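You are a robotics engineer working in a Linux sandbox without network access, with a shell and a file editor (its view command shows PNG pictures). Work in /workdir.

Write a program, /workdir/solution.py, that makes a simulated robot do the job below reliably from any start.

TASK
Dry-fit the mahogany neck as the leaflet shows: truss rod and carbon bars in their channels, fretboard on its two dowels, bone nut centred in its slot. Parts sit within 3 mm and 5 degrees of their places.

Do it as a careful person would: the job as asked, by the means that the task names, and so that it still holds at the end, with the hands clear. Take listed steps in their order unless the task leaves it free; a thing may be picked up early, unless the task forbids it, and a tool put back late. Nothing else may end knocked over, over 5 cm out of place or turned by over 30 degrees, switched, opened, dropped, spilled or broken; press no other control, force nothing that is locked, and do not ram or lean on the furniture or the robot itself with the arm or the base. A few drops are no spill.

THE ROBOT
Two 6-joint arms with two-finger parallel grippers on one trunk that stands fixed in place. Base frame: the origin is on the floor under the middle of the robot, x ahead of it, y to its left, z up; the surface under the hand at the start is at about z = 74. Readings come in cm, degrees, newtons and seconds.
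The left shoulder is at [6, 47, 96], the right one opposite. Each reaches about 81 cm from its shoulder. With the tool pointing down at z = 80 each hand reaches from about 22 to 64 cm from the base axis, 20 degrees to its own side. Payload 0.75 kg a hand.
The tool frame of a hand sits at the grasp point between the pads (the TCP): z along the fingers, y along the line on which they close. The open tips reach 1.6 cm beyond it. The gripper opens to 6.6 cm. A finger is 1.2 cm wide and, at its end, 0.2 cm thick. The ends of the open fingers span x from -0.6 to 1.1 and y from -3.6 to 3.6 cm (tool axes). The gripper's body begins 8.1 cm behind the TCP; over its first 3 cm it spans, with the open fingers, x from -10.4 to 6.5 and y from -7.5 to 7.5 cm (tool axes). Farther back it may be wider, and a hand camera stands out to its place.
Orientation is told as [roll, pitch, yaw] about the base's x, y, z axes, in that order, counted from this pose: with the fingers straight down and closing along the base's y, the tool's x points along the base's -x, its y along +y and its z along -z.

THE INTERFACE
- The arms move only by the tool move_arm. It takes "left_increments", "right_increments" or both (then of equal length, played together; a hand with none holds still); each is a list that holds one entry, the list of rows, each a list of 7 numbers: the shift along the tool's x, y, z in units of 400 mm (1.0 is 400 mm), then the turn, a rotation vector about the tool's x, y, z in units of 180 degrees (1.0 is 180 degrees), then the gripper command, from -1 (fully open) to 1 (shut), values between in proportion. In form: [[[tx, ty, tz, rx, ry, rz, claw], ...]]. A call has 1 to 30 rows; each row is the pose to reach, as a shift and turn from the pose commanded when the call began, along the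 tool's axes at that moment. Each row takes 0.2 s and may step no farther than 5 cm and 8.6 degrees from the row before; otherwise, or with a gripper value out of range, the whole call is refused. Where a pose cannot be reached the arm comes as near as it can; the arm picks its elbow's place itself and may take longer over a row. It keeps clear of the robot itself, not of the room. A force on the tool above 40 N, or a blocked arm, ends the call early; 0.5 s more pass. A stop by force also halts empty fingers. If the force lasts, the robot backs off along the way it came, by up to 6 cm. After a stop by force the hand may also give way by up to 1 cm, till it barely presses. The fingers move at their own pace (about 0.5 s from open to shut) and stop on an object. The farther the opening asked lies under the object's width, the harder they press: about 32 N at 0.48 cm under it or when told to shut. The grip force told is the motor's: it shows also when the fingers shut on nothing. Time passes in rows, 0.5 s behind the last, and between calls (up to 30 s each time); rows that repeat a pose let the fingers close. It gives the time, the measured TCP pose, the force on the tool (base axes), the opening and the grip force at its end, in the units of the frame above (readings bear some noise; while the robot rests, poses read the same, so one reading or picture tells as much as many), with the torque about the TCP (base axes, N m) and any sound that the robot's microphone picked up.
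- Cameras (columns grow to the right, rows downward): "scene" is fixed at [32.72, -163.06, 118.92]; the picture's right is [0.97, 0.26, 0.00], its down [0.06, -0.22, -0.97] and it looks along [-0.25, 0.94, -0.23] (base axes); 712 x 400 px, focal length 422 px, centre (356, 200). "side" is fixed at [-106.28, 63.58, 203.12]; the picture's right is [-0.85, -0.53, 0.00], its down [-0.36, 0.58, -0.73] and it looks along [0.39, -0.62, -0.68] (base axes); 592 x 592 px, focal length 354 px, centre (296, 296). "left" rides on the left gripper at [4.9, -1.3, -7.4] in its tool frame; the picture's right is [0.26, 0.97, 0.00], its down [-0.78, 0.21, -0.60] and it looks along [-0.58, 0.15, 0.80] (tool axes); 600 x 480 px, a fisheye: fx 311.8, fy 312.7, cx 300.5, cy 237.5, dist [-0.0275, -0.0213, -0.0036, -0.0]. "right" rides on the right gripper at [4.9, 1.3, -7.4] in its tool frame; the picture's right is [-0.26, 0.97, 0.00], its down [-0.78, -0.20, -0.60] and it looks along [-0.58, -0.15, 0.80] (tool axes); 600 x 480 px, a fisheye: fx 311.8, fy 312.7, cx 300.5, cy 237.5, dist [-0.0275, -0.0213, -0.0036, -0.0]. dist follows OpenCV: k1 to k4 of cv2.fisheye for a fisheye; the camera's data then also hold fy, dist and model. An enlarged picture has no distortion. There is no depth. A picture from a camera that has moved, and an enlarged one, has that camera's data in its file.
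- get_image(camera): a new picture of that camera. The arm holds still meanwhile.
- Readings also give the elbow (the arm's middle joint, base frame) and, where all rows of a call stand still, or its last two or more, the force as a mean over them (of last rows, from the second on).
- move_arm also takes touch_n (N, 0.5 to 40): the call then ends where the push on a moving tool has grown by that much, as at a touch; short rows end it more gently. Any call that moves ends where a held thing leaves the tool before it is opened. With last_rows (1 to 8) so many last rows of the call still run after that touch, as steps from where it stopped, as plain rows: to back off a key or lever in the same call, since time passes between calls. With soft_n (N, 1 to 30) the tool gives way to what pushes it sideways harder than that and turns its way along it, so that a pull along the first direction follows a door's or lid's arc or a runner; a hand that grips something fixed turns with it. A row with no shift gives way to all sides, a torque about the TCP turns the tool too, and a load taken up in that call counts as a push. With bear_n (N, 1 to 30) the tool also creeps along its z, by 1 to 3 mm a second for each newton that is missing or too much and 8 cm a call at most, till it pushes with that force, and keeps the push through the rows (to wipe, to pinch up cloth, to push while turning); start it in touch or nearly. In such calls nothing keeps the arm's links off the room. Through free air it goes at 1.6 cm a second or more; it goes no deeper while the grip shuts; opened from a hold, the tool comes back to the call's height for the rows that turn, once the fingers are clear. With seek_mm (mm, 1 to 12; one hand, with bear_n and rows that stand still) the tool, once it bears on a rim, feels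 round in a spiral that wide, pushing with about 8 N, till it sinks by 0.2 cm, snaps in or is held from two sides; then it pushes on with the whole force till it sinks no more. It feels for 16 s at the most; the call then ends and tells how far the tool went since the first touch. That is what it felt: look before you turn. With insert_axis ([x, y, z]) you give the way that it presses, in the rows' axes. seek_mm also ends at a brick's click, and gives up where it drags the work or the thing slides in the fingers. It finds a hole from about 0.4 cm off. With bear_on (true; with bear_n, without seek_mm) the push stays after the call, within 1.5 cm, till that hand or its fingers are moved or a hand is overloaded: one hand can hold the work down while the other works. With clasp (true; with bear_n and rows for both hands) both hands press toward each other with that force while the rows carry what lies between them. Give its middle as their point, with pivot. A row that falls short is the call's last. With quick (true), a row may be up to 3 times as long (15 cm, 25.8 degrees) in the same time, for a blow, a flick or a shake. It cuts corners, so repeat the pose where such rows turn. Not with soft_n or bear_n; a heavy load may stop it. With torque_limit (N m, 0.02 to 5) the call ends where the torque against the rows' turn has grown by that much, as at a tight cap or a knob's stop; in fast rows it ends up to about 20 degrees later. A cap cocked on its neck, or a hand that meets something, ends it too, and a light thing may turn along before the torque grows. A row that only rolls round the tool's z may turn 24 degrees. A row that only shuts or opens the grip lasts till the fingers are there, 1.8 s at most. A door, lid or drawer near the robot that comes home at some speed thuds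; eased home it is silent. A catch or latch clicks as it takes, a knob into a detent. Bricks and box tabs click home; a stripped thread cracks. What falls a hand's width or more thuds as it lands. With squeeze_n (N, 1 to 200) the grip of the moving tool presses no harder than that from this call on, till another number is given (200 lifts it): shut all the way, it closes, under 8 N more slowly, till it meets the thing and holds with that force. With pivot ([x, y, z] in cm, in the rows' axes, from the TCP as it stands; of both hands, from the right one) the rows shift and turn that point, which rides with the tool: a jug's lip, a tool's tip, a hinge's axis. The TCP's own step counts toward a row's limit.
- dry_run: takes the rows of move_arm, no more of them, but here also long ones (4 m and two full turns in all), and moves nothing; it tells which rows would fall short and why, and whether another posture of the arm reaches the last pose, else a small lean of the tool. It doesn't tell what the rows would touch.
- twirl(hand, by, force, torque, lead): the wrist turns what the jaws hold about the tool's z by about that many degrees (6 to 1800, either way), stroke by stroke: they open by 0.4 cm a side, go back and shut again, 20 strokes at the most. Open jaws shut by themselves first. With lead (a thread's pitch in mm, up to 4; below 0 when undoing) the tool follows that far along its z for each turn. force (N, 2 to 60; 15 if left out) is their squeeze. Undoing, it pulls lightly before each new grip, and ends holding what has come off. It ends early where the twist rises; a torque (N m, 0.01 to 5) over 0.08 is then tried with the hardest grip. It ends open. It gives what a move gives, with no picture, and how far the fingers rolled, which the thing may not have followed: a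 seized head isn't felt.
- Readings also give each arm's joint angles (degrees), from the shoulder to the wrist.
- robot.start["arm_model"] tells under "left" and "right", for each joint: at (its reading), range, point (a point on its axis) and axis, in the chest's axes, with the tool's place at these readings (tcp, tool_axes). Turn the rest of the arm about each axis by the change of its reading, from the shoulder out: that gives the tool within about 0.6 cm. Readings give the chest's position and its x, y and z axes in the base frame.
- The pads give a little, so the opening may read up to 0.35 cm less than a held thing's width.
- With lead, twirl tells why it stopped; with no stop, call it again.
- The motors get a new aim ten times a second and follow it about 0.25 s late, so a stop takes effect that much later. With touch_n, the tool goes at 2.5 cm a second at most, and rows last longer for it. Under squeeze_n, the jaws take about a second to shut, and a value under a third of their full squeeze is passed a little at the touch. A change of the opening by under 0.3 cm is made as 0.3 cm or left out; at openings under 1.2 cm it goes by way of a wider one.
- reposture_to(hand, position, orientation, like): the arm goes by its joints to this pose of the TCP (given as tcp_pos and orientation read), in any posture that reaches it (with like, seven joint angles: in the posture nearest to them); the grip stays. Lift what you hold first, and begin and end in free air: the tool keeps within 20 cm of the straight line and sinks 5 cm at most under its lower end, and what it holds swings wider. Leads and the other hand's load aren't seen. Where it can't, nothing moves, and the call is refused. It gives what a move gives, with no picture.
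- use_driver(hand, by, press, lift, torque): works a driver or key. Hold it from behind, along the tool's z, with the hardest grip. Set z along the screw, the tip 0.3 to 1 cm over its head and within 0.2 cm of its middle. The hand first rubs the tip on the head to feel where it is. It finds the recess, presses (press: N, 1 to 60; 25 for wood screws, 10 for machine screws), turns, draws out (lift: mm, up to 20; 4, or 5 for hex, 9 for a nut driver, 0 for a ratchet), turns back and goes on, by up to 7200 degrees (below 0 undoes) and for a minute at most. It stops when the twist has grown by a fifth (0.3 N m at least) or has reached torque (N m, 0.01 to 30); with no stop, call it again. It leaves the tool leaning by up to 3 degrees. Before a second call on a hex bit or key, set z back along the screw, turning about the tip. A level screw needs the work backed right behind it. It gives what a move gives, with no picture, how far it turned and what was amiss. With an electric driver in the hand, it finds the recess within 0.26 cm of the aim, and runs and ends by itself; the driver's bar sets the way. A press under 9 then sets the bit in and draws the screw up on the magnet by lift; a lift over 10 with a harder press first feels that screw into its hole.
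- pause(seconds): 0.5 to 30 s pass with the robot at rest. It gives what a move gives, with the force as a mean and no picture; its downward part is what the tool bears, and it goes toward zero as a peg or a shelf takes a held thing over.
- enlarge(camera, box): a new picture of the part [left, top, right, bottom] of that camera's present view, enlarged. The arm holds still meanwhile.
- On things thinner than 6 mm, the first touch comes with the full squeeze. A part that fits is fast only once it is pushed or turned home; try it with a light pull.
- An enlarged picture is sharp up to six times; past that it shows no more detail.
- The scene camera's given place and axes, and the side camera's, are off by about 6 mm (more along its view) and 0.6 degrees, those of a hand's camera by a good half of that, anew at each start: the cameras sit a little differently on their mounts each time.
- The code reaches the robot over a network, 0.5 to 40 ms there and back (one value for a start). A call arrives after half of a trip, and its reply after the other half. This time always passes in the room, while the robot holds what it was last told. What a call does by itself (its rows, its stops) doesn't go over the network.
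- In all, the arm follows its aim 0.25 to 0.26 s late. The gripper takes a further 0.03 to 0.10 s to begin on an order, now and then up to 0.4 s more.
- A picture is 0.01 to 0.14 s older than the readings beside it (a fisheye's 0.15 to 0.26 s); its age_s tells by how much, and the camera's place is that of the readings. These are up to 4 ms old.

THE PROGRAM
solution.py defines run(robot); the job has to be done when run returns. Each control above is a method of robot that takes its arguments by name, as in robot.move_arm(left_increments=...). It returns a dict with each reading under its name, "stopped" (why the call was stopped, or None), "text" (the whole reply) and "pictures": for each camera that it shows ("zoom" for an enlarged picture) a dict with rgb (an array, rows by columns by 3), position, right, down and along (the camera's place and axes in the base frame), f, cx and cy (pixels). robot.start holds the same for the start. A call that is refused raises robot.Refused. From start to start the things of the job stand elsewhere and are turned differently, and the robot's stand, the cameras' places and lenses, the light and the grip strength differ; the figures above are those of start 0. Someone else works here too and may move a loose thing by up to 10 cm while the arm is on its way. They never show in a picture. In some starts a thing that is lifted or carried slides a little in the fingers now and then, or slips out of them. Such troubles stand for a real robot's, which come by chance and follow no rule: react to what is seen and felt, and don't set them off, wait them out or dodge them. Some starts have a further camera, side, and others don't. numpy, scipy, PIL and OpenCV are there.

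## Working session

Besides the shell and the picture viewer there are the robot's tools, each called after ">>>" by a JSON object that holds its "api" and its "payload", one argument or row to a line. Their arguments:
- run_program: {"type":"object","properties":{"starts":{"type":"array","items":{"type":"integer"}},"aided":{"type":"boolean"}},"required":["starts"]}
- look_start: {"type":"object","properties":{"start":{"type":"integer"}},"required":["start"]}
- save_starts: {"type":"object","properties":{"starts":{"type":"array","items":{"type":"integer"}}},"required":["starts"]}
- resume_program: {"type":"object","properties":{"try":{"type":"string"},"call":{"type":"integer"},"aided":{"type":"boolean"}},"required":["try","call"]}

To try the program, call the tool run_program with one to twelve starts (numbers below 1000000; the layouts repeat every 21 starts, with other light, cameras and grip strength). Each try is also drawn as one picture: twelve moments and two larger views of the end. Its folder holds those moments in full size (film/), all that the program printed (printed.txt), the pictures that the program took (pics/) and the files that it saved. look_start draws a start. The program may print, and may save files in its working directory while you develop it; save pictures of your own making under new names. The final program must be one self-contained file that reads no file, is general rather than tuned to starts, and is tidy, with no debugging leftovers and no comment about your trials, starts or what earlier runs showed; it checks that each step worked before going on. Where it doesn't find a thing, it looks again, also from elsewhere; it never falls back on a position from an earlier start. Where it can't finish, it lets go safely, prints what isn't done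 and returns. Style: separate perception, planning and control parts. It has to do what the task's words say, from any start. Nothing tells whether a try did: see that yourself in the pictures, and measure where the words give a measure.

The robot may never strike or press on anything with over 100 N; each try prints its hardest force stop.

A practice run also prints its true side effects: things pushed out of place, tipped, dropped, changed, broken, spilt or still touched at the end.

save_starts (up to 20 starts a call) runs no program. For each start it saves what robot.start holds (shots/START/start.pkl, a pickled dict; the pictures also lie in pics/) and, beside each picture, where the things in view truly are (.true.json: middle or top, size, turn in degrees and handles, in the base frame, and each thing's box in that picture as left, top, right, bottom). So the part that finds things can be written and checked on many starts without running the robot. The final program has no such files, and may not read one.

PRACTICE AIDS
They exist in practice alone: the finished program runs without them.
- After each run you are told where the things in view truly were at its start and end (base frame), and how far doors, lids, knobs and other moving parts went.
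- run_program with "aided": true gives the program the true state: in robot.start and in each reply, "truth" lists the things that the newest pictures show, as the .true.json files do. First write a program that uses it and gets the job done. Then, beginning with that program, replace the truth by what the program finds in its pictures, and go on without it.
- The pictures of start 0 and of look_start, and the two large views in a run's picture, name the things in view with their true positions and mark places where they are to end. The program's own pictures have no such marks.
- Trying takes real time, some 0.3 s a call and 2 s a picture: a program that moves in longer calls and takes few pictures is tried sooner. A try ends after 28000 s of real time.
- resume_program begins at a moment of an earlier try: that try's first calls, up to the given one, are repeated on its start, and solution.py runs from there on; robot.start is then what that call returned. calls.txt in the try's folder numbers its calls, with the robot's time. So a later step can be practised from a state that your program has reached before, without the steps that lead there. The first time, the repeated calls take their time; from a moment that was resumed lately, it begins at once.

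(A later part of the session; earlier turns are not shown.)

```bash
cd /workdir; cat src/80_job*
```

```text
# ======================================================================================================
# The job: takes each part to its seat, and checks every step
# ======================================================================================================
class Fitter(Workshop):
    """Fits the parts in the leaflet's order."""
    PATIENCE = 12

    def pick(self, part, transfer):
        """Takes a part and lifts it clear."""
        hand, grasp, kind = transfer.hand, transfer.grasp, part.kind
        part.place, part.width, part.trials = transfer.start, grasp["width"], 0
        up = way_out(part.place @ grasp["tool"])
        self.go(hand, shifted(part.place @ grasp["tool"], 3.5 * up))
        hand.busy = True
        hand.grip(roomy_width(part.place @ grasp["tool"], part.width, self.solids(part)))
        marks = point(grasp["tool"], TIP) + np.outer((0, 0.2, -0.2), kind.shape.axis * kind.shape.size)
        slack = [(0.06, 0.06, 0.04), (0.1, 0.2, 0.1), (0.1, 0.2, 0.1)]
        self.measure(hand, part, marks, slack, kind.doubt, origin(part.place), to_grip=True)
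        tool = part.place @ grasp["tool"]
        if finger_room(tool, part.width, self.solids(part)) < -0.1:
            raise Trouble(f"there is no room to grip the {kind.name}")
        tips = np.array([(x, side * hand.opening / 2, TIP_Z) for x in TIP_X for side in (-1, 1)])
        above = 0.9 + part.width * abs(tool[2, 1])
        hand.glide(shifted(tool, above * up))
        hand.settle(tips, carry(tool, tips) + above * up, np.full(tips.shape, 0.1), up)
        hand.nudge(np.outer(np.linspace(0, -above, 5)[1:], up))
        hand.settle(tips, carry(tool, tips), np.tile((0.08, 0.08, 0.05), (4, 1)), up, first=0)
        slip = twist_between(inverse(grasp["tool"]), inverse(hand.tool) @ part.place, TIP) * (1, 0, 1, 0, 1, 0)
        hand.grip(0)
        hand.held, part.hold, part.home = part, twisted(inverse(grasp["tool"]), slip, TIP), part.place
        self.note("gripped", hand, part)
        self.check_grip(hand)
        hand.rise(2.5, up)
        self.check_grip(hand)

    def check_grip(self, hand):
        part = hand.held
        if not part or hand.opening < max(0.6 * part.width - 0.1, part.width - 1):
            hand.held = None
            raise Trouble(f"the {hand.side} hand has lost its part")

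    def measure_held(self, hand, marks):
        self.check_grip(hand)
        part, turned = hand.held, np.kron(np.eye(2), hand.tool[:3, :3])
        part.place = hand.tool @ part.hold
        doubt = turned @ np.diag(part.kind.looseness ** 2) @ turned.T
        self.measure(hand, part, marks, part.kind.slack, doubt, point(hand.tool, TIP))

    def release(self, hand):
        part, hand.held = hand.held, None
        part.place = hand.tool @ part.hold
        hand.grip(open_width(part.width))
        hand.rise(3.5, way_out(hand.tool))

    def marks(self, hand, kind, goal):
        """A kind's marks; of a long one, the first is at the end that the other hand sees best."""
        marks = np.array(kind.marks, float)
        if kind.long and point(goal, marks[0])[1] * self.end_of(hand) > point(goal, marks[1])[1] * self.end_of(hand):
            marks[:2] = marks[1::-1]
        return marks

    def offsets(self, part, goal, marks):
        offsets = carry(part.place, marks) - carry(goal, marks)
        self.note("offsets", part, offsets)
        return offsets

    def hover(self, hand, place, marks, height, scale):
        """Settles the held part so far above a place."""
        part = hand.held
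        hand.settle(carry(part.hold, marks), carry(place, marks) + height * Z, scale * np.array(part.kind.slack))

    def line_up(self, hand, place, marks):
        """Brings the held part close above a place, till the pictures agree that it is there."""
        part = hand.held
        height = 0.35 if part.kind.long else 0.7
        for _ in range(3):
            hand.glide(shifted(place, (height + 0.35) * Z) @ inverse(part.hold))
            self.hover(hand, place, marks, height, 3)
            expected = part.hold
            self.measure_held(hand, marks)
            if norm(carry(part.hold, marks) - carry(expected, marks)).max() < (0.45 if part.kind.long else 0.25):
                return

    def set_down(self, hand, place):
        """Lays the held part on a free place."""
        part = hand.held
        marks = self.marks(hand, part.kind, place)
        self.go(hand, shifted(place, 2 * Z) @ inverse(part.hold))
        with suppress(Trouble):
            self.measure_held(hand, marks)
        self.check_grip(hand)
        hand.glide(shifted(place, 0.9 * Z) @ inverse(part.hold))
        self.hover(hand, place, marks, 0.5, 3)
        hand.nudge(np.outer(np.arange(1, 8) * 0.1, -Z))
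        self.release(hand)

    def room_to_sink(self, hand, goal):
        """How far the held part can go down to its goal before the fingers touch something."""
        part = hand.held
        grip = point(inverse(part.hold), TIP)
        drop = max(0, point(part.place, grip)[2] - point(goal, grip)[2])
        return drop - min(drop, release_height(shifted(hand.tool, -drop * Z), part.width, self.solids(part), drop))

    def rock_in(self, hand, goal, marks, onward):
        """Rocks a rod or bar down if it has found its groove; tells whether it will drop into place when it is let go."""
        part, kind = hand.held, hand.held.kind
        self.measure_held(hand, marks)
        offsets = self.offsets(part, goal, marks)
        for _ in range(2 if offsets[0, 2] < kind.seat - 0.15 and abs(offsets[0] @ kind.across) < 0.25 else 0):
            slide = onward * (0.22 - offsets[0] @ onward)
            depth = self.room_to_sink(hand, goal) + 0.25
            hand.nudge(np.vstack([np.linspace(0, slide, 5)[1:], slide + wiggle(kind.across, depth)]))
            self.measure_held(hand, marks)
            offsets = self.offsets(part, goal, marks)
            if np.all(offsets[:, 2] < (0.65 * kind.seat, kind.seat + 0.75)) and abs(offsets[:, :2]).max() < 0.25:
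                return True
        return False

    def push_in(self, hand, goal, marks):
        """Pushes a small part down from above its seat, and tells whether it is well in. For a dowel, that is felt."""
        part, kind = hand.held, hand.held.kind
        part.place = hand.tool @ part.hold
        foot = point(part.place, (0, 0, marks[0, 2]))
        above = origin(part.place)[2] - origin(goal)[2] - kind.seat
        inside = hand.sink(foot, self.room_to_sink(hand, goal), kind.across, 0.3, kind.firmness, above + 0.2) - above
        self.note("inside", round(inside, 2))
        if kind is DOWEL_KIND:
            return inside > 0.45
        for _ in range(3 if inside > 0.04 else 0):
            self.measure_held(hand, marks)
            offsets = self.offsets(part, goal, marks)
            if offsets[:2, 2].mean() > kind.seat - 0.08 or abs(offsets[:2, 1]).max() > 0.15:
                return False
            if abs(offsets[0, 0]) < 0.12:
                return True
            hand.slide(-offsets[0, 0] * X)
        return False

    def thread_on(self, hand, goal, marks):
        """Steers the fretboard down once one of its holes is on a dowel; tells whether both have got there."""
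        part, kind = hand.held, hand.held.kind
        for last in (False, False, False, True):
            self.measure_held(hand, marks)
            offsets = self.offsets(part, goal, marks)[:2]
            threaded = (offsets[:, 2] < kind.seat - 0.15) & (norm(offsets[:, :2]) < 0.25)
            if threaded.all() and offsets[:, 2].max() < kind.seat / 2:
                return True
            if last or not threaded.any():
                return False
            slide = -X * offsets[~threaded, 0].sum() / 2
            depth = self.room_to_sink(hand, goal) + 0.1
            hand.nudge(np.vstack([np.linspace(0, slide, 3)[1:], slide + wiggle(kind.across, depth)]))

    def seat(self, hand, goal):
        """Offers the held part to its seat, one end first if it is long, till it is so far in that it can be let go."""
        part = hand.held
        kind, marks = part.kind, self.marks(hand, part.kind, goal)
        lead = point(goal, marks[0])
        along = unit(lead - point(goal, marks[1]))
        onward = Y if kind is ROD_KIND else along
        entry = twisted(goal, np.r_[kind.seat * Z - kind.backoff * onward, np.cross(Z, along) * kind.lean * DEG], lead)
        self.go(hand, shifted(entry, 1.5 * Z) @ inverse(part.hold))
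        self.measure_held(hand, marks)
        for attempt in range(7):
            self.line_up(hand, entry, marks)
            if kind.long:
                aside, shifts = feeling(kind.across, attempt)
                self.hover(hand, shifted(entry, aside), marks, 0.15, 1)
                self.offsets(Part(kind, hand.tool @ part.hold), entry, marks)
                hand.nudge(shifts)
                done = self.thread_on(hand, goal, marks) if kind is BOARD_KIND else self.rock_in(hand, goal, marks, onward)
            else:
                self.hover(hand, shifted(entry, scatter(kind.across, attempt)), marks, 0.2, 1)
                self.offsets(Part(kind, hand.tool @ part.hold), entry, marks)
                done = self.push_in(hand, goal, marks)
            if done:
                return self.release(hand)
            hand.nudge(wiggle(kind.across, -1.0, 0.15)[1::2])
            hand.rise(kind.seat)
        raise Trouble(f"the {kind.name} does not go in")

    def poise(self, spots, solids, room=-1.0, onward=0 * Z):
        """Brings shut fingertips to one of the spots; returns the hand, and the pose that it was to take."""
        hand, tool = plan_touch(self.hands, spots, solids, room, onward)
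        self.go(hand, shifted(tool, 2.8 * Z))
        hand.grip(0)
        self.look(hand)
        tips = np.array([(x, 0, TIP_Z) for x in TIP_X])
        hand.glide(shifted(tool, 0.8 * Z))
        hand.settle(tips, carry(tool, tips), np.tile((0.06, 0.06, 0.12), (2, 1)))
        return hand, tool

    def rake(self, edge, way, distance):
        """Sets shut fingertips down behind a point of a thing's upper edge, and draws it along; returns the hand."""
        spots = [edge - gap * way - 0.5 * Z for gap in (0.7, 1.0, 1.3)]
        hand, tool = self.poise(spots, self.solids(), 0.12, (distance + 0.5) * way)
        hand.glide(shifted(tool, (free_travel(tool, way, self.solids()) + distance) * way), 0.4, free=False)
        hand.glide(shifted(hand.tool, 0.4 * (Z - way)), free=False)
        hand.rise(3.5)
        hand.grip(FULL_OPENING)
        return hand

    def draw_nearer(self, part):
        """Swings one end of the fretboard toward the robot, on its rest or else with it; tells whether there was room."""
        rest, hand = self.stands[BOARD_REST], self.nearer_hand(origin(part.place))
        shoulder = point(hand.calibration.mounting(), hand.linkage.shoulder)
        way, along = (axis * np.sign(axis @ (shoulder - origin(rest))) for axis in rest[:3, :2].T)
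        pivot, end = origin(rest) - BOARD_SPAN * along, origin(rest) + BOARD_SPAN * along
        offsets = (carry(part.place, np.outer((-BOARD_SPAN, BOARD_SPAN), Y)) - origin(rest)) @ way
        things, solids = [(BOARD, part.place), (BOARD_REST, rest)], self.solids(part, BOARD_REST)
        distance = free_swing(things[:1], pivot, end, way, 3.8 - offsets.clip(0).sum(), solids)
        if abs(part.place[2, 3] - BOARD_REST.size[2] - 0.3) > 0.3 or part.rakes > 4:
            return False
        if distance > 0.6:
            y = 10 * np.sign(part.place[:3, 1] @ along)
            edge = point(part.place, (-board_half_width(y) * np.sign(part.place[:3, 0] @ way), y, 0.3))
            hand = self.rake(edge, way, distance * (BOARD_SPAN + 10) / (2 * BOARD_SPAN))
        else:
            distance = free_swing(things, pivot, end, way, 4, solids)
            if distance < 0.6 or part.rakes > 2:
                return False
            hand = self.rake(end - way * BOARD_REST.size[0] / 2 + Z * BOARD_REST.size[2], way, distance)
            self.stands[BOARD_REST] = swung(rest, pivot, end, way, distance)
        part.rakes += 1
        part.place, *others = (swung(part.place, pivot, end, way, share * distance) for share in (1, 0.75, 0.5, 0.25, 0))
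        self.measure(hand, part, np.array(part.kind.marks), part.kind.slack, spread(0.5, 1.5), origin(part.place), others)
        return True

    def press(self, part, mark, depth, slide):
        """Presses a part down above one of its marks by some depth, and slides it."""
        spot = point(part.place, (*(0.9 * mark[:2]), 0)) + Z * part.shape.size[2] / 2
        hand, tool = self.poise([spot + 0.25 * Z], self.solids(part))
        touch = point(hand.tool @ inverse(tool), spot + 0.25 * Z)
        hand.sink(touch, touch[2] - spot[2] + depth + 0.05, part.kind.across, 0.08, part.kind.firmness)
        if slide.any():
            hand.nudge([-0.15 * Z, -0.3 * Z])
            hand.slide(slide)
        hand.rise(3.5)
        hand.grip(2)
        return hand

    def confirm(self, hand, part, goal):
        """Looks whether a part that was let go sits at its goal; presses it home if it stands proud or has slid."""
        kind, along = part.kind, goal[:3, 1] * (part.kind is not DOWEL_KIND)
        for extra in (0, 0.1, 0.2, 0.3, None):
            if kind is BAR_KIND and lies_flush(self.side_views(part, goal), goal, 0.2):
                part.place = part.goal = goal
                return
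            marks, last, part.place = self.marks(hand, kind, goal), part.place, goal
            hand.busy = True
            self.measure(hand, part, marks, kind.slack, kind.doubt, origin(goal), [last])
            hand.busy = False
            offsets = self.offsets(part, goal, marks)
            heights, slid = offsets[:, 2], offsets.mean(axis=0) @ along
            if heights.min() < -0.3 or abs(offsets - slid * along)[:, :2].max() > 0.45 or abs(slid) > 1.5:
                break
            if heights.max() < 0.18 and abs(offsets[:, :2]).max() < kind.tolerance:
                part.goal = goal
                return
            if extra is not None:
                slide = -slid * along * (abs(slid) > 0.15)
                hand = self.press(part, marks[heights[:2].argmax()], max(0, heights[:2].max()) + extra, slide)
        raise Trouble(f"the {kind.name} is not seated")

    def stand_by(self, part):
        """Brings the hand that is nearer to a part to where it sees it."""
        hand = self.nearer_hand(origin(part.place))
        self.view_from(hand, origin(part.place), np.array([-10, 0, 20]))
        return hand

    def free_goals(self, kind):
        taken = [origin(part.goal) for part in self.parts if part.kind is kind and part.goal is not None]
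        return [goal for goal in kind.goals if all(norm(origin(goal) - spot) > 0.5 for spot in taken)]

    def plan(self, part, start, goal, seat=None, limit=25.0):
        seat = part.kind.seat if seat is None else seat
        return plan_transfer(self.hands, part.kind, start, goal, self.solids(part), seat, limit)

    def relay(self, part, goals, limit):
        """Moves a part to a place from which a goal costs less than the limit; tells whether there was one."""
        for place in itertools.islice(resting_places(part, self.stands.get(ROD_REST), self.solids(part)), 40):
            if any(self.plan(part, place, goal, limit=limit).hand for goal in goals):
                transfer = self.plan(part, part.place, place, seat=0)
                if transfer.hand:
                    self.note("plan", part, transfer)
                    self.pick(part, transfer)
                    self.set_down(transfer.hand, transfer.goal)
                    part.place, transfer.hand.busy = place, False
                    return True
        return False

    def advance(self, kind):
        """Seats one part of a kind, or makes that easier: by clearing it of small parts, or by a relay."""
        self.note("state")
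        loose = [part for part in self.parts if part.goal is None and part.place is not None]
        goals = self.free_goals(kind)
        for part, goal in itertools.product((part for part in loose if part.kind is kind), goals):
            goal = part.nearest(goal)
            if part.engages(goal):
                part.trials += 1
                return self.confirm(self.stand_by(part), part, goal)
        options = [(self.plan(part, part.place, goal), part) for part in loose if part.kind is kind for goal in goals]
        if not options:
            raise Trouble(f"the {kind.name} was not found")
        transfer, part = min(options, key=lambda option: option[0].cost)
        for small in (small for small in loose if kind.long and not small.kind.long):
            if clearance(carry(small.place, small.shape.wires), part.shape.solids_at(part.place)) < 0.3:
                if self.relay(small, small.kind.goals, 25):
                    return
        if kind is BOARD_KIND and transfer.cost > 2.5 and self.draw_nearer(part):
            return
        if transfer.cost > 4 and self.relay(part, goals, min(25, transfer.cost - 1.5)):
            return
        self.note("plan", part, transfer)
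        if not transfer.hand:
            raise Trouble(f"the {kind.name} is out of reach")
        self.pick(part, transfer)
        self.seat(transfer.hand, transfer.goal)
        self.confirm(transfer.hand, part, transfer.goal)

    def put_back(self, hand):
        """Frees a hand: its part goes back to where it was, or else to any free place."""
        part = hand.held
        solids = self.solids(part)
        places = (easiest_pose(hand, place, solids)
                  for place in (part.home, *resting_places(part, self.stands.get(ROD_REST), solids)))
        with suppress(Trouble):
            hand.rest()
            self.check_grip(hand)
            for place in itertools.islice((place for place in places if place is not None), 5):
                with suppress(Trouble):
                    hand.rise(1.5)
                    return self.set_down(hand, place)
                self.check_grip(hand)
            hand.push(12, 8)
            self.release(hand)

    def let_go(self):
        """Puts down what the hands hold, and takes them away."""
        for hand in self.hands:
            if hand.held:
                self.put_back(hand)
            hand.held, hand.busy = None, False
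        for hand in self.hands:
            with suppress(Trouble):
                self.park(hand)

    def work(self):
        """Does the job, and takes stock anew after each setback; returns the kinds that are left undone."""
        for _ in range(self.PATIENCE):
            try:
                self.take_stock()
                for kind in KINDS:
                    while self.free_goals(kind):
                        self.advance(kind)
                break
            except Trouble as trouble:
                print(f"Setback: {trouble}.")
            finally:
                self.let_go()
        return [kind for kind in KINDS if self.free_goals(kind)]


def run(robot):
    undone = Fitter(robot).work()
    print("Not fitted: " + ", ".join(kind.name for kind in undone) + "." if undone else "All parts are seated.")
```

```bash
cd /workdir; export OPENBLAS_NUM_THREADS=1; cat src/50_planning*; (time timeout 250 python3 mock.py 4 exp/rake.py) 2>&1 | tail -25 | cut -c1-220
```

```text
# ======================================================================================================
# Planning: postures, clearances, routes, viewpoints and grasps
# ======================================================================================================
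FINGER_POINTS = np.vstack([FINGER[0].wires(0.3), FINGER[1].wires(1.2)])
PALM_POINTS = np.vstack([solid.wires(2.0) for solid in (*PALM, LENS_HOUSING)])


def strain(q):
    """How awkward postures are: about 0 if easy, infinite if out of range or near a singularity."""
    q = q / DEG
    margins = np.stack([100 - abs(q[..., 0]), 68.2 - q[..., 1], q[..., 1] + 40, q[..., 2] - 24, 155 - q[..., 2],
                        120 - abs(q[..., 3]), q[..., 4] - 16, 118 - q[..., 4], 165 - abs(q[..., 5])], axis=-1)
    return np.where(margins.min(axis=-1) > 0, np.exp(-np.maximum(margins, 0) / 6).sum(axis=-1), np.inf)


def gripper_solids(tool, opening):
    return [solid.at(tool) for solid in (*finger_solids(opening), *PALM, LENS_HOUSING)]


def finger_points(opening):
    return np.vstack([carry(place, FINGER_POINTS) for place in finger_places(opening)])


def arm_balls(linkage, q):
    """Balls that enclose an arm: centres in the base frame, and radii."""
    tool, joints, _ = linkage.chain(q)
    links = [joints[..., a, :] * (1 - t) + joints[..., a + 1, :] * t for a in (1, 2) for t in (0.25, 0.5, 0.75, 1)]
    hand = carry(tool, [(0, 0, -15), (0, 4.5, -9.5), (0, -4.5, -9.5), (-7.5, 0, -12), (4, 0, -9), (0, 0, -3)])
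    return np.concatenate([np.stack(links, axis=-2), hand], axis=-2), np.r_[[4.5] * 8, 5, 4.5, 4.5, 4, 3.5, 5.5]


def arm_gap(hand, q, other, other_q):
    (mine, radii), (theirs, _) = arm_balls(hand.linkage, q), arm_balls(other.linkage, other_q)
    return (norm(mine[..., None, :] - theirs) - radii[:, None] - radii).min(axis=(-1, -2))


def home_posture(hand):
    return hand.linkage.inverse(pose((26, 0.85 * hand.linkage.shoulder[1], 100), turn(np.pi, Y)))


def joint_steps(start, end):
    count = int(np.ceil(np.max(abs(end - start) / (np.array([3, 3, 4, 6, 6, 7]) * DEG)))) + 1
    return np.linspace(start, end, count + 1)[1:]


def plan_route(hand, goal, solids, other):
    """Joint readings that lead up, across and down to a tool pose, as low as is safe; None if there are none."""
    start, joints = hand.tool, hand.calibration.joints
    body = np.vstack([finger_points(hand.opening)[::3], PALM_POINTS])
    if hand.held:
        body = np.vstack([body, carry(hand.held.hold, hand.held.shape.wires[::3])])
    slight = norm(twist_between(start, goal, origin(start))[3:]) < 50 * DEG
    for height in (0, 5.5, 7, 9, 12, 16):
        top, over = (shifted(end, Z * max(0, height - carry(end, body)[:, 2].min())) for end in (start, goal))
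        if slight:
            across = joints(between(top, over, 3, 6 * DEG))
        else:
            across = joint_steps(joints(top), joints(over))
        if not np.isfinite(strain(across)).all():
            across = joint_steps(joints(top), joints(over))
        if clearance(carry(hand.calibration.tool(across), body), [BENCH, *solids]) < 1.8:
            continue
        path = np.vstack([joints(between(start, top, 1.2, DEG)), across, joints(between(over, goal, 1.2, DEG))])
        gaps = arm_gap(hand, path, other, other.q)
        if np.isfinite(strain(path[len(path) // 2:])).all() and gaps.min() > min(3.0, gaps[0] - 0.5):
            return path
    return None


def sight_information(camera, shape, place, screens):
    """What a sharp picture of this camera would tell about a shape's pose, leaving aside its apparent size."""
    eye, edges = origin(camera), placed(shape.edges[shape.edges["spacing"] > 0.03 * min(shape.size.max(), 20)], place)
    facing = dot(edges["faces"], (edges["point"] - eye)[:, None]) < 0
    edges = edges[(facing[:, 0] != facing[:, 1]) & (unit(edges["point"] - eye) @ camera[:3, 2] > 0.75)]
    for solid in screens:
        edges = edges[~solid.hides(eye, edges["point"], -0.05)]
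    sight = edges["point"] - eye
    across = np.cross(unit(sight), edges["tangent"])
    slopes = np.column_stack([across, np.cross(edges["point"] - origin(place), across), np.sign(dot(across, edges["inward"]))])
    slopes /= np.hypot(0.08, 0.004 * norm(sight))[:, None]
    full = slopes.T @ slopes
    return full[:6, :6] - np.outer(full[6, :6], full[6, :6]) / (full[6, 6] + shape.fuzz ** -2)


def viewpoints(hand, spot, solids, other, other_postures):
    """Safe tool poses that show a spot clear of the fingers: (eye, tool pose, effort) for each eye."""
    sights = np.array([turn(around * DEG, Z) @ turn(-up * DEG, Y) @ X
                       for up in (28, 40, 54, 70, 84) for around in range(0, 360, 24 if up < 60 else 60)])
    eyes = np.vstack([spot + distance * sights for distance in (20, 27, 36, 47)])
    ahead = unit(spot - eyes)
    level = unit(np.cross(ahead, Z))
    upright = np.stack([np.cross(level, ahead), level, ahead], axis=-1)
    rotations = upright[:, None] @ turn(np.arange(8) * np.pi / 4, Z) @ turn(14 * DEG, Y)
    tools = pose(eyes[:, None] - rotations @ origin(hand.mount), rotations)
    q = hand.calibration.joints(tools, rounds=0)
    effort = 2 * strain(q) + 0.15 * norm(q - hand.q) + 0.3 * abs(q[..., 3])
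    landmarks = carry(inverse(tools), [(0, y, NECK_TOP) for y in (-31, -26, -18, -8, 2, 10, 15, 22, 29)])
    shown = unit(landmarks - origin(hand.mount)) @ hand.mount[:3, 2] > 0.72
    for finger in finger_solids(FULL_OPENING):
        shown &= ~finger.hides(origin(hand.mount), landmarks, 0.2)
    effort += 0.25 * (~shown).sum(axis=-1)
    for other_q in other_postures:
        effort[arm_gap(hand, q, other, other_q) < 6] = np.inf
    body, found = np.vstack([finger_points(FULL_OPENING)[::12], PALM_POINTS[::3]]), []
    for eye, choices, efforts in zip(eyes, tools, effort):
        tool = choices[efforts.argmin()]
        points = carry(tool, body)
        if efforts.min() < 5 and points[:, 2].min() > 9 and clearance(points, solids) > 2.9:
            found.append((eye, tool, efforts.min()))
    return found


def best_viewpoints(observer, worker, shape, place, marks, slack, solids):
    """Two rankings of tool poses, whose best together best make up for what the worker's camera cannot tell.

    The observer turns to the first of the marks, and all of them are to be found within their slack.
    """
    marks = carry(place, marks)
    screens = [solid for solid in solids if solid.distance(marks).min() < 10] + gripper_solids(worker.tool, worker.opening)
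    known = 0.5 * sight_information(worker.tool @ worker.mount, shape, place, screens) + np.diag(spread(0.3, 4) ** -2)
    options = viewpoints(observer, marks[0], solids, worker, [worker.q])
    if not options:
        return []
    eyes, tools, efforts = map(np.array, zip(*options))
    gains = np.array([sight_information(tool @ observer.mount, shape, place, screens) for tool in tools])
    slopes = point_slopes(marks - origin(place)) / np.ravel(slack)[:, None]
    errors = np.einsum("ij,abji->ab", slopes.T @ slopes, np.linalg.inv(known + gains + gains[:, None]))
    efforts += norm(eyes - marks[0]) / 15
    costs = 4 * np.log(errors) + efforts + efforts[:, None] + 1.5 * dot(*np.broadcast_arrays(
        unit(eyes - marks[0]), unit(eyes - marks[0])[:, None])) ** 2
    pair = sorted(np.unravel_index(costs.argmin(), costs.shape), key=lambda i: -norm(origin(tools[i] - observer.tool)))
    return [tools[np.argsort(costs[partner])[:5]] for partner in pair]


def open_width(width):
    return min(FULL_OPENING, width + 1.0)


def roomy_width(tool, width, solids):
    """An opening that keeps the fingers as far from a part as from what is around it."""
    wider = (min(FULL_OPENING, width + 2 * gap) for gap in (1.4, 1.1, 0.8))
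    return next((opening for opening in wider if clearance(carry(tool, finger_points(opening)), solids) > (opening - width) / 3),
                open_width(width))


def way_out(tool):
    """The steepest way up along which the pads keep their distance from what lies between them."""
    return unit(Z - tool[2, 1] * tool[:3, 1])


def finger_room(tool, width, solids):
    """The fingers' least distance from the solids between gripping and letting go."""
    return clearance(carry(tool, np.vstack([finger_points(width), finger_points(open_width(width))])), [BENCH, *solids])


def crowding(tool, width, solids, least):
    """A cost for gripping or letting go at a pose; infinite if the hand has no room there."""
    room, above = finger_room(tool, width, solids), shifted(tool, 2.4 * way_out(tool))
    if room < least or finger_room(above, width, solids) < 0.7 or clearance(carry(tool, PALM_POINTS), [BENCH, *solids]) < 1:
        return np.inf
    return 0.1 / (max(room, 0) + 0.1)


@dataclass
class Transfer:
    """A way to bring a part elsewhere: the hand, the grasp, and the part's equivalent poses that go with it."""
    cost: float = np.inf
    hand: object = None
    grasp: np.ndarray = None
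    start: np.ndarray = None
    goal: np.ndarray = None


def plan_transfer(hands, kind, start, goal, solids, seat, limit=25.0):
    """The cheapest grasp that both takes a part from its start and sinks it far enough into its goal."""
    best, raised = Transfer(limit), max(seat - 0.1, 0.05) * Z
    for hand in hands:
        ends = []
        for place, lift in ((start, 0 * Z), (goal, raised)):
            places = place @ kind.symmetries
            tools = shifted(places @ kind.grasps["tool"][:, None], lift)
            costs = np.full(tools.shape[:2], np.inf)
            steep = tools[..., 2, 2] < -0.52
            costs[steep] = strain(hand.calibration.joints(tools[steep], rounds=1)) + (1 + tools[steep][:, 2, 2])
            ends.append((places, tools, costs))
        bounds = kind.grasps["cost"] + ends[0][2].min(axis=1) + ends[1][2].min(axis=1)
        for index in np.argsort(bounds)[:250]:
            if bounds[index] >= best.cost:
                break
            grasp, chosen = kind.grasps[index], []
            total = grasp["cost"]
            for (places, tools, costs), least in zip(ends, (0.06, 0.02)):
                cheapest = np.inf, None
                for variant in np.argsort(costs[index]):
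                    if total + costs[index, variant] < best.cost and costs[index, variant] < cheapest[0]:
                        cost = costs[index, variant] + crowding(tools[index, variant], grasp["width"], solids, least)
                        cheapest = min(cheapest, (cost, places[variant]), key=lambda entry: entry[0])
                total += cheapest[0]
                chosen.append(cheapest[1])
            if total < best.cost:
                best = Transfer(total, hand, grasp, *chosen)
    return best if best.hand else Transfer()


def release_height(tool, width, solids, most):
    """How far above its pose at the goal the tool has to stop, so that the fingers touch nothing."""
    heights = np.arange(0, most + 0.3, 0.03)
    return next((height for height in heights if finger_room(shifted(tool, height * Z), width, solids) > 0.03), np.inf)


def plan_touch(hands, spots, solids, room, onward):
    """The hand and tool pose that best put the shut fingertips at one of the spots, with room to go onward by a shift."""
    leans = np.array([turn(heading * DEG, Z) @ POINTING_DOWN @ turn(pitch * DEG, Y)
                      for heading in range(0, 360, 15) for pitch in signed(15, 30, 40, 48, 54)])
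    corners = TIP - np.outer(np.sign(np.round(leans[:, 2, 0], 3)), X) * np.ptp(TIP_X) / 2
    tools = np.concatenate([pose(spot - dot(leans, corners[:, None]), leans) for spot in spots])
    costs = np.array([strain(hand.calibration.joints(tools, rounds=1)) for hand in hands]) + 8 * (1 + tools[:, 2, 2])
    for hand, index in zip(*np.unravel_index(np.argsort(costs, axis=None)[:np.isfinite(costs).sum()], costs.shape)):
        tool = tools[index]
        palms = carry(shifted(tool, np.outer((0, 1), onward)), PALM_POINTS).reshape(-1, 3)
        if clearance(carry(tool, finger_points(0)), solids) > room and clearance(palms, [BENCH, *solids]) > 1:
            return hands[hand], tool
    raise Trouble("no hand can reach there")


def free_travel(tool, way, solids):
    """How far the shut fingers can go along a way before they meet one of the solids."""
    steps = np.arange(0, 2, 0.05)
    return next((step for step in steps if clearance(carry(shifted(tool, step * way), finger_points(0)), solids) < 0), 0.0)


def swung(place, pivot, end, way, distance):
    """A pose after a turn about an upright pivot that takes some end so far along a way."""
    lever = end - pivot
    return twisted(place, np.r_[0, 0, 0, 0, 0, distance * (np.cross(Z, lever) @ way) / (lever @ lever)], pivot)


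def free_swing(things, pivot, end, way, most, solids):
    """How far (shape, pose) things can swing together before one of them comes close to a solid."""
    distances = np.arange(0, most, 0.1)
    clear = (min(clearance(carry(swung(place, pivot, end, way, distance + 0.1), shape.wires), solids)
                 for shape, place in things) > 0.2 for distance in distances)
    return 0.1 * len(list(itertools.takewhile(bool, clear)))


def resting_places(part, rod_rest, solids):
    """Free places near the robot where a part can be put down, the likeliest first."""
    shape, places = part.shape, []
    if not part.kind.long:
        spots = sorted(itertools.product(range(-20, -7, 3), range(-28, 29, 4)), key=lambda spot: abs(spot[1] - 12))
        places = [pose((*spot, shape.size[2] / 2), turn(yaw * DEG, Z)) for spot in spots for yaw in (90, 45, 135)]
    elif rod_rest is not None:
        rotation = UPRIGHT if rod_rest[1, 1] > 0 else HALF_TURN
        height = ROD_REST.size[2] + shape.size[2] / 2
        places = [rod_rest @ pose((x, y, height), rotation) for y in signed(4) for x in signed(2.5)]
    least = 0.1 if part.kind.long else 2.5
    return (place for place in places if clearance(carry(shifted(place, 0.15 * Z), shape.wires), solids) > least)


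def easiest_pose(hand, place, solids):
    """Of the held part's equivalent poses at a place, the one that suits the hand best; None if none does."""
    part = hand.held
    places = place @ part.kind.symmetries
    tools = places @ inverse(part.hold)
    costs = strain(hand.calibration.joints(tools)) + [crowding(tool, part.width, solids, -0.3) for tool in tools]
    return places[costs.argmin()] if np.isfinite(costs.min()) else None


def wiggle(across, depth, radius=0.3):
    """Shifts that rock a part down in a way that dies out: to and fro across a groove, or else in circles."""
    shares = np.arange(1, 25) / 24
    sway = (turn(6 * np.pi * shares, Z) @ X) * (across if any(across) else 1)
    return radius * sway * np.minimum(1, np.minimum(6 * shares, 3 * (1 - shares)))[:, None] - np.outer(shares, depth * Z)


def feeling(across, attempt):
    """Where to offer a long part beside its seat, and the shifts that then take it in: down, with a wiggle or with a rub."""
    down = np.outer(np.arange(1, 5) * 0.1, -Z)
    if not any(across):
        return 0 * Z, np.vstack([down[:3], down[2] + wiggle(across, 0.35, 0.3 + 0.06 * (attempt % 3))])
    if attempt % 3 == 0:
        return 0 * Z, np.outer(np.arange(1, 8) * 0.1, -Z)
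    across, shares = np.array(across, float), np.arange(1, 13) / 12
    over = down[-1] + np.outer(shares, 0.8 * across - 0.3 * Z)
    return -0.15 * across, np.vstack([down, over, over[-1] - np.outer(shares[2::3], 0.55 * across + 0.1 * Z)])


def scatter(across, attempt):
    """Where to offer a small part beside its seat: at first right on it, then a little off in ever new directions."""
    return 0.07 * min(1, attempt / 2) * (turn(2.4 * attempt, Z) @ Y) * (across if any(across) else 1)
[  1 c0 0s] plan fretboard NONE
Traceback (most recent call last):
  File "/workdir/mock.py", line 82, in <module>
    _run(R)
    ~~~~^^^
  File "exp/rake.py", line 34, in _run
    for g in th[0].goals:
                     ^^^^
  File "/workdir/src/80_job.py", line 217, in draw_nearer
    hand = self.rake(edge, way, distance * (BOARD_SPAN + 10) / (2 * BOARD_SPAN))
  File "/workdir/src/80_job.py", line 196, in rake
    hand, tool = self.poise(spots, self.solids(), 0.12, (distance + 0.5) * way)
                 ~~~~~~~~~~^^^^^^^^^^^^^^^^^^^^^^^^^^^^^^^^^^^^^^^^^^^^^^^^^^^^
  File "/workdir/src/80_job.py", line 184, in poise
    hand, tool = plan_touch(self.hands, spots, solids, room, onward)
                 ~~~~~~~~~~^^^^^^^^^^^^^^^^^^^^^^^^^^^^^^^^^^^^^^^^^
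  File "/workdir/src/50_planning.py", line 223, in plan_touch
    raise Trouble("no hand can reach there")
Trouble: no hand can reach there

real	0m1.553s
user	0m1.072s
sys	0m0.185s
```

```bash
cd /workdir; cat mock.py; cat src/25_parts*
```

```text
# offline logic test: python3 mock.py START [exp file]   (ideal arms, truth instead of fits, no contact)
import sys,os,glob,pickle,json,time
ST=int(sys.argv[1]);D=f'/tmp/mock/x_start{ST}';os.makedirs(D,exist_ok=True);os.chdir(D)
for _f in sorted(glob.glob('/workdir/src/*.py')):exec(compile(open(_f).read(),_f,'exec'))
exec(open('/workdir/devlib.py').read())
exec(compile(open('/workdir/hooks.py').read().replace("sys.stdout=open('out.txt','w',buffering=1)","").replace('pickle.dump(','(lambda *a:0)('),'hooks.py','exec'))
for _f in sys.argv[2:]:
    if _f.endswith('.py'):exec(compile(open('/workdir/'+_f).read(),_f,'exec'))
LAY=json.load(open('/workdir/exp/layouts.json'))[str(ST%21)]
NK=pose((*LAY['neck'],74));BACK=inverse(NK)
class Refused(Exception):pass
class Robot:
    Refused=Refused
    def __init__(s):
        s.start=pickle.load(open(f'/workdir/shots/{ST%21}/start.pkl','rb'));s.calls=0;s.t=0;s.pics=0
        s.H={k:Hand(s,k) for k in('left','right')};s.cmd={k:h.command for k,h in s.H.items()};s.w={k:6.6 for k in s.H};s.held={}
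        s.things=[[k,np.array(p)] for k in KINDS for p in LAY[k.name]]
    def tool(s,k):return BACK@s.cmd[k]
    def reply(s):
        r=dict(stopped=None)
        for k,h in s.H.items():
            q=h.linkage.inverse(s.cmd[k]);a=np.zeros(7);a[JOINTS]=q/DEG*h.linkage.signs;c=h.linkage.forward(q)
            r|={k+'_joint angles':a,k+'_tcp_pos':origin(c),k+'_orientation':Rotation.from_matrix(c[:3,:3]@np.diag([-1.,1,-1])).as_euler('xyz',degrees=True),k+'_grip_width':s.w[k],k+'_grasp_force':30.*(k in s.held),k+'_ft_force':[0,0,0]}
            if norm(origin(c)-origin(s.cmd[k]))>.3:r['out of reach']=1
        return r
    def move_arm(s,**kw):
        s.calls+=1
        for k in s.H:
            if k+'_increments' not in kw:continue
            rows=np.array(kw[k+'_increments'][0]);s.t+=len(rows)*.2+.5;r=rows[-1];assert len(rows)<=30
            s.cmd[k]=s.cmd[k]@pose(r[:3]*40,turn(1.,r[3:6]*np.pi));w=3.3*(1-r[6]);T=s.tool(k)
            if k in s.held:
                th,hold,wd=s.held[k];th[1]=T@hold
                for g in th[0].goals:
                    g=min((g@y for y in th[0].symmetries),key=lambda p:norm(twist_between(p,th[1],origin(p))*[1,1,1,3,3,3]))
                    o=carry(th[1],th[0].marks)-carry(g,th[0].marks)
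                    if abs(o[:,:2]).max()<1 and o[:,2].min()<th[0].seat-.1:th[1]=shifted(g,Z*max(0,o[:,2].min()))
                if w>wd:
                    del s.held[k]
                    for g in th[0].goals:
                        if norm(origin(g)-origin(th[1]))<1.5:th[1]=min((g@y for y in th[0].symmetries),key=lambda p:norm(twist_between(p,th[1],origin(p))))
            elif w<s.w[k]:
                for th in s.things:
                    pts=carry(inverse(th[1])@T,[(x,y,z) for x in np.linspace(*TIP_X,5) for y in np.arange(-3.3,3.3,.05) for z in(1.55,1.3)])
                    ins=th[0].shape.solids[0].distance(pts)<0
                    if ins.any():
                        y=carry(inverse(T)@th[1],pts[ins])[:,1];wd=np.ptp(y)+.05
                        if wd>w and abs(y).max()<s.w[k]/2+.05:
                            th[1]=shifted(th[1],-T[:3,1]*(y.max()+y.min())/2);s.held[k]=th,inverse(T)@th[1],wd-.1
            s.w[k]=s.held[k][2] if k in s.held else w
        return s.reply()
    def reposture_to(s,hand,position,orientation,**kw):
        s.cmd[hand]=pose(position,Rotation.from_euler('xyz',orientation,degrees=True).as_matrix()@np.diag([-1.,1,-1]));return s.reply()
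    def pic(s,k,zoom):
        s.pics+=1;c=s.cmd[k]@s.H[k].told_mount;p=dict(s.start['pictures'][k],position=origin(c),right=c[:3,0],down=c[:3,1],along=c[:3,2]);return p
    def pause(s,seconds):return s.reply()
    def get_image(s,camera):return dict(pictures={camera:s.pic(camera,0)})
    def enlarge(s,camera,box):return dict(pictures=dict(zoom=s.pic(camera,1)))
Hand.PLAY=Hand.PLAY*0
R=Robot()
def fit_shape(views,shape,guess,doubt,reaches,pivot=None):
    if shape in(NECK,BARE_NECK):return Fit(pose(),np.eye(6)*1e5,1,500,1,50)
    c=[p@y for k,p in R.things if k.shape is shape for y in k.symmetries]
    p=min(c,key=lambda p:norm(twist_between(guess,p,origin(guess))*[1,1,1,3,3,3]));ok=float(norm(origin(p)-origin(guess))<2.5)
    return Fit(p if ok else guess,np.eye(6)*1e4,ok,300,ok,20)
def search_neck(view,guess,*a):return guess
def _stock(self,*a,**k):
    for h in self.hands:
        if not h.calibration.tools:
            h.bias*=0;h.calibration=Calibration(h.linkage,BACK);h.calibration.learn(h.q,BACK@h.linkage.forward(h.q),np.eye(6)*1e-6);self.park(h)
    self.leaflet=leaflet_solid(np.array(LAY['leaflet']))
    self.stands={BLOCK:np.array(LAY['block']),ROD_REST:np.array(LAY['rod rest']),BOARD_REST:np.array(LAY['board rest'])}
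    for k in KINDS:
        free=[p for kk,p in R.things if kk is k and not any(q.goal is not None and norm(origin(q.goal)-origin(p))<.5 for q in self.parts)]
        for part,p in zip([q for q in self.parts if q.kind is k and q.goal is None],free):part.place=p
Workshop.take_stock=_stock
if 'quiet' in sys.argv:
    _n0=_note
    def _note(self,kind,*a):
        if kind not in('look','land','measure','offsets','sunk','gripped','found'):_n0(self,kind,*a)
    Workshop.note=_note;Hand.note=_note
_run(R)
print('MOCK',ST,'calls',R.calls,'pics',R.pics,'t %.0f'%R.t,'seated',[int(any(norm(origin(g)-origin(p))<.01 for g in k.goals)) for k,p in R.things])
# ======================================================================================================
# The parts: where each belongs, how it can lie, and how it can be gripped
# ======================================================================================================
POINTING_DOWN = np.array([[0, 1, 0], [1, 0, 0], [0, 0, -1.0]])
GRASP = np.dtype([("tool", float, (4, 4)), ("width", float), ("cost", float)])


def signed(*values):
    return (0, *values, *np.negative(values))


def pinches(shape, headings, depth, pitches, offsets=(0,), rolls=(0,), corner=1.0, cost=0.0, lever=1.0):
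    """Grasps from above, in the part's frame.

    The pads close along x turned by the heading. A point of the tips' edge, from their middle (corner 0)
    to their lower corner (1), lies so deep under the part's top and so far along y from its centre.
    """
    table = np.array(list(itertools.product(headings, pitches, rolls, offsets)), float)
    heading, pitch, roll = table[:, :3].T * DEG
    rotation = turn(heading, Z) @ POINTING_DOWN @ turn(roll, X) @ turn(pitch, Y)
    centres, solid = table[:, 3:] * Y, shape.solids[0]
    slopes = rotation[..., 1] * (1, 1, 0) @ solid.planes[:, :3].T
    width = 2 * (-solid.heights(centres) / np.maximum(slopes, 1e-6)).min(axis=1)
    edge = TIP - np.outer(np.clip(rotation[:, 2, 0] * 4, -1, 1), X) * corner * np.ptp(TIP_X) / 2
    height = shape.size[2] / 2 - depth - width / 2 * abs(np.sin(roll))
    grasps = np.zeros(len(table), GRASP)
    grasps["tool"] = pose(centres + np.outer(height, Z) - dot(rotation, edge[:, None]), rotation)
    grasps["width"] = width
    grasps["cost"] = cost + pitch ** 2 + (roll / 0.14) ** 2 + (table[:, 3] / lever) ** 2
    return grasps[grasps["width"] < FULL_OPENING - 0.35]


@dataclass(eq=False)
class Kind:
    """A kind of part.

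    It sinks by `seat` into its goal, and gets in if its marks are within their slack. It is offered leaning by
    `lean` degrees and short of its stop by `backoff`. It is rocked `across` its groove, or in circles if it has none.
    It is pushed with up to `firmness` newtons, and counts as seated within its tolerance.
    """
    name: str
    shape: Shape
    goals: list
    seat: float
    marks: list
    slack: list
    grasps: np.ndarray
    symmetries: np.ndarray
    yaws: np.ndarray
    tilts: np.ndarray
    lean: float = 0.0
    backoff: float = 0.0
    across: tuple = (1, 0, 0)
    firmness: float = 16.0
    tolerance: float = 0.3

    @property
    def long(self):
        return bool(self.shape.size.max() > 10)

    @property
    def doubt(self):
        """How far off a guess of its pose may be."""
        return spread(0.3, 1.0 if self.long else 5.0)

    @property
    def looseness(self):
        """How far off a guess of its pose in the fingers may be, in the tool's axes."""
        return spread((0.3, 0.08, 0.3), (2, 4, 2)) if self.long else spread((0.15, 0.04, 0.15), (1, 10, 1))

    @property
    def slips(self):
        """Twists in the tool frame by which it may have slid between the pads, the smallest first."""
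        steps = (signed(0.7, 1.4), signed(1.5, 3, 5, 8)) if self.long else (signed(0.5), signed(12, 25, 40))
        twists = [np.array([along, 0, 0, 0, pitch * DEG, 0]) for along, pitch in itertools.product(*steps)]
        return sorted(twists, key=lambda twist: abs(twist[0]) + abs(twist[4]) * self.shape.size.max() / 2)[1:]


def part_kinds():
    """The parts in the leaflet's order."""
    pitches, alone, slight = signed(10, 20, 30, 38, 45, 50), pose()[None], np.arange(-4, 4.1, 0.5)
    rod = Kind("truss rod", ROD, [pose((0, ROD_CHANNEL_END - 21.4, NECK_TOP - 0.45))], 0.9,
               [(0, -18.4, -0.45), (0, 21.4, -0.45)], [(0.025, 0.08, 0.08), (0.1, 0.1, 0.25)],
               pinches(ROD, (0, 180), 0.48, pitches, signed(1, 2, 3), signed(4, 8), lever=2.5),
               alone, np.arange(360), slight, lean=2.5, backoff=0.4, tolerance=0.25)
    bar = Kind("carbon bar", BAR, [pose((x, np.mean(BAR_CHANNEL_Y), NECK_TOP - 0.3)) for x in (BAR_CHANNEL_X, -BAR_CHANNEL_X)],
               0.6, [(0, -18, -0.3), (0, 18, -0.3)], [(0.025, 0.08, 0.08), (0.1, 0.1, 0.25)],
               pinches(BAR, (0, 180), 0.34, pitches, signed(2, 4, 6, 8, 10), signed(4, 8), lever=8),
               alone, np.arange(-90, 90), slight, lean=2.5, backoff=0.3)
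    rolled = pose(rotation=np.concatenate([turn(np.arange(0, 360, 10) * DEG, Z) @ end for end in (UPRIGHT, UPSIDE_DOWN)]))
    dowel = Kind("dowel", DOWEL, [pose((*hole, NECK_TOP - 0.3)) for hole in DOWEL_HOLES], 1.2,
                 [(0, 0, -0.9), (0, 0, 0.9)], [(0.03, 0.03, 0.12), (0.07, 0.07, 0.12)],
                 np.concatenate([pinches(DOWEL, [0], 0.6, signed(10, 20, 30, 38, 45, 50, 55), corner=0.5),
                                 pinches(DOWEL, [0], 0.35, (-50, -45, -40, 40, 45, 50), corner=-0.4, cost=1.5)]),
                 rolled, np.arange(0, 180, 20), np.zeros(1), across=(0, 0, 0), firmness=32)
    board = Kind("fretboard", BOARD, [pose((0, BOARD_Y, NECK_TOP + 0.3))], 0.6,
                 [*((x, y - BOARD_Y, -0.3) for x, y in DOWEL_HOLES), (-2.5, 0, -0.3)],
                 [(0.03, 0.03, 0.08), (0.08, 0.08, 0.25), (0.2, 0.2, 0.15)],
                 pinches(BOARD, (0, 180), 0.5, pitches, signed(1, 2, 3, 4), signed(3, 5, 7, 9, 11, 13, 15, 17), lever=3),
                 alone, np.arange(360), np.zeros(1), lean=1.3, across=(0, 0, 0))
    turned = pose(rotation=np.array([UPRIGHT, HALF_TURN, UPSIDE_DOWN, HALF_TURN @ UPSIDE_DOWN]))
    nut = Kind("nut", NUT, [pose((0, np.mean(NUT_SLOT), NECK_TOP + 0.3), turn(np.pi / 2, Z))], 0.3,
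               [(0, -2.15, -0.6), (0, 2.15, -0.6), (0, 0, 0.6)], [(0.08, 0.035, 0.08)] * 2 + [(0.15, 0.06, 0.1)],
               np.concatenate([pinches(NUT, [0], 0.4, (*pitches, 54, -54), signed(0.8, 1.5), signed(4, 8, 12), lever=2),
                               pinches(NUT, [90], 0.35, pitches, corner=0.6, cost=1.5),
                               pinches(NUT, [90], 0.5, (-45, 45), corner=-0.4, cost=2.5)]),
               turned, np.arange(0, 180, 5), np.arange(-40, 41, 5), across=(0, 1, 0), firmness=4, tolerance=0.2)
    return rod, bar, dowel, board, nut


KINDS = ROD_KIND, BAR_KIND, DOWEL_KIND, BOARD_KIND, NUT_KIND = part_kinds()


@dataclass(eq=False)
class Part:
    """One part, with its pose as far as known, and its goal once it is seated.

    While it is held: its pose in the tool frame, its width between the pads, and where it was taken from.
    Its trials count how often it was found in its seat after a setback.
    """
    kind: Kind
    place: np.ndarray = None
    goal: np.ndarray = None
    hold: np.ndarray = None
    width: float = None
    home: np.ndarray = None
    trials: int = 0
    rakes: int = 0

    @property
    def shape(self):
        return self.kind.shape

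    def nearest(self, goal):
        """Of the poses that are equivalent to a goal, the one that is most like its own."""
        goals = goal @ self.kind.symmetries
        return goals[norm(twist_between(self.place, goals, origin(goal))[:, 3:]).argmin()]

    def engages(self, goal):
        """Tells whether it is partly in its seat, and so should be pressed rather than taken out.

        A dowel is never taken out again: when it sticks, the neck comes up with it.
        """
        offsets = carry(self.place, self.kind.marks) - carry(goal, self.kind.marks)
        sunk = offsets[:, 2].min() < self.kind.seat - 0.12 and abs(offsets[:, :2]).max() < 0.45
        return sunk and (self.trials == 0 or self.kind is DOWEL_KIND)
```

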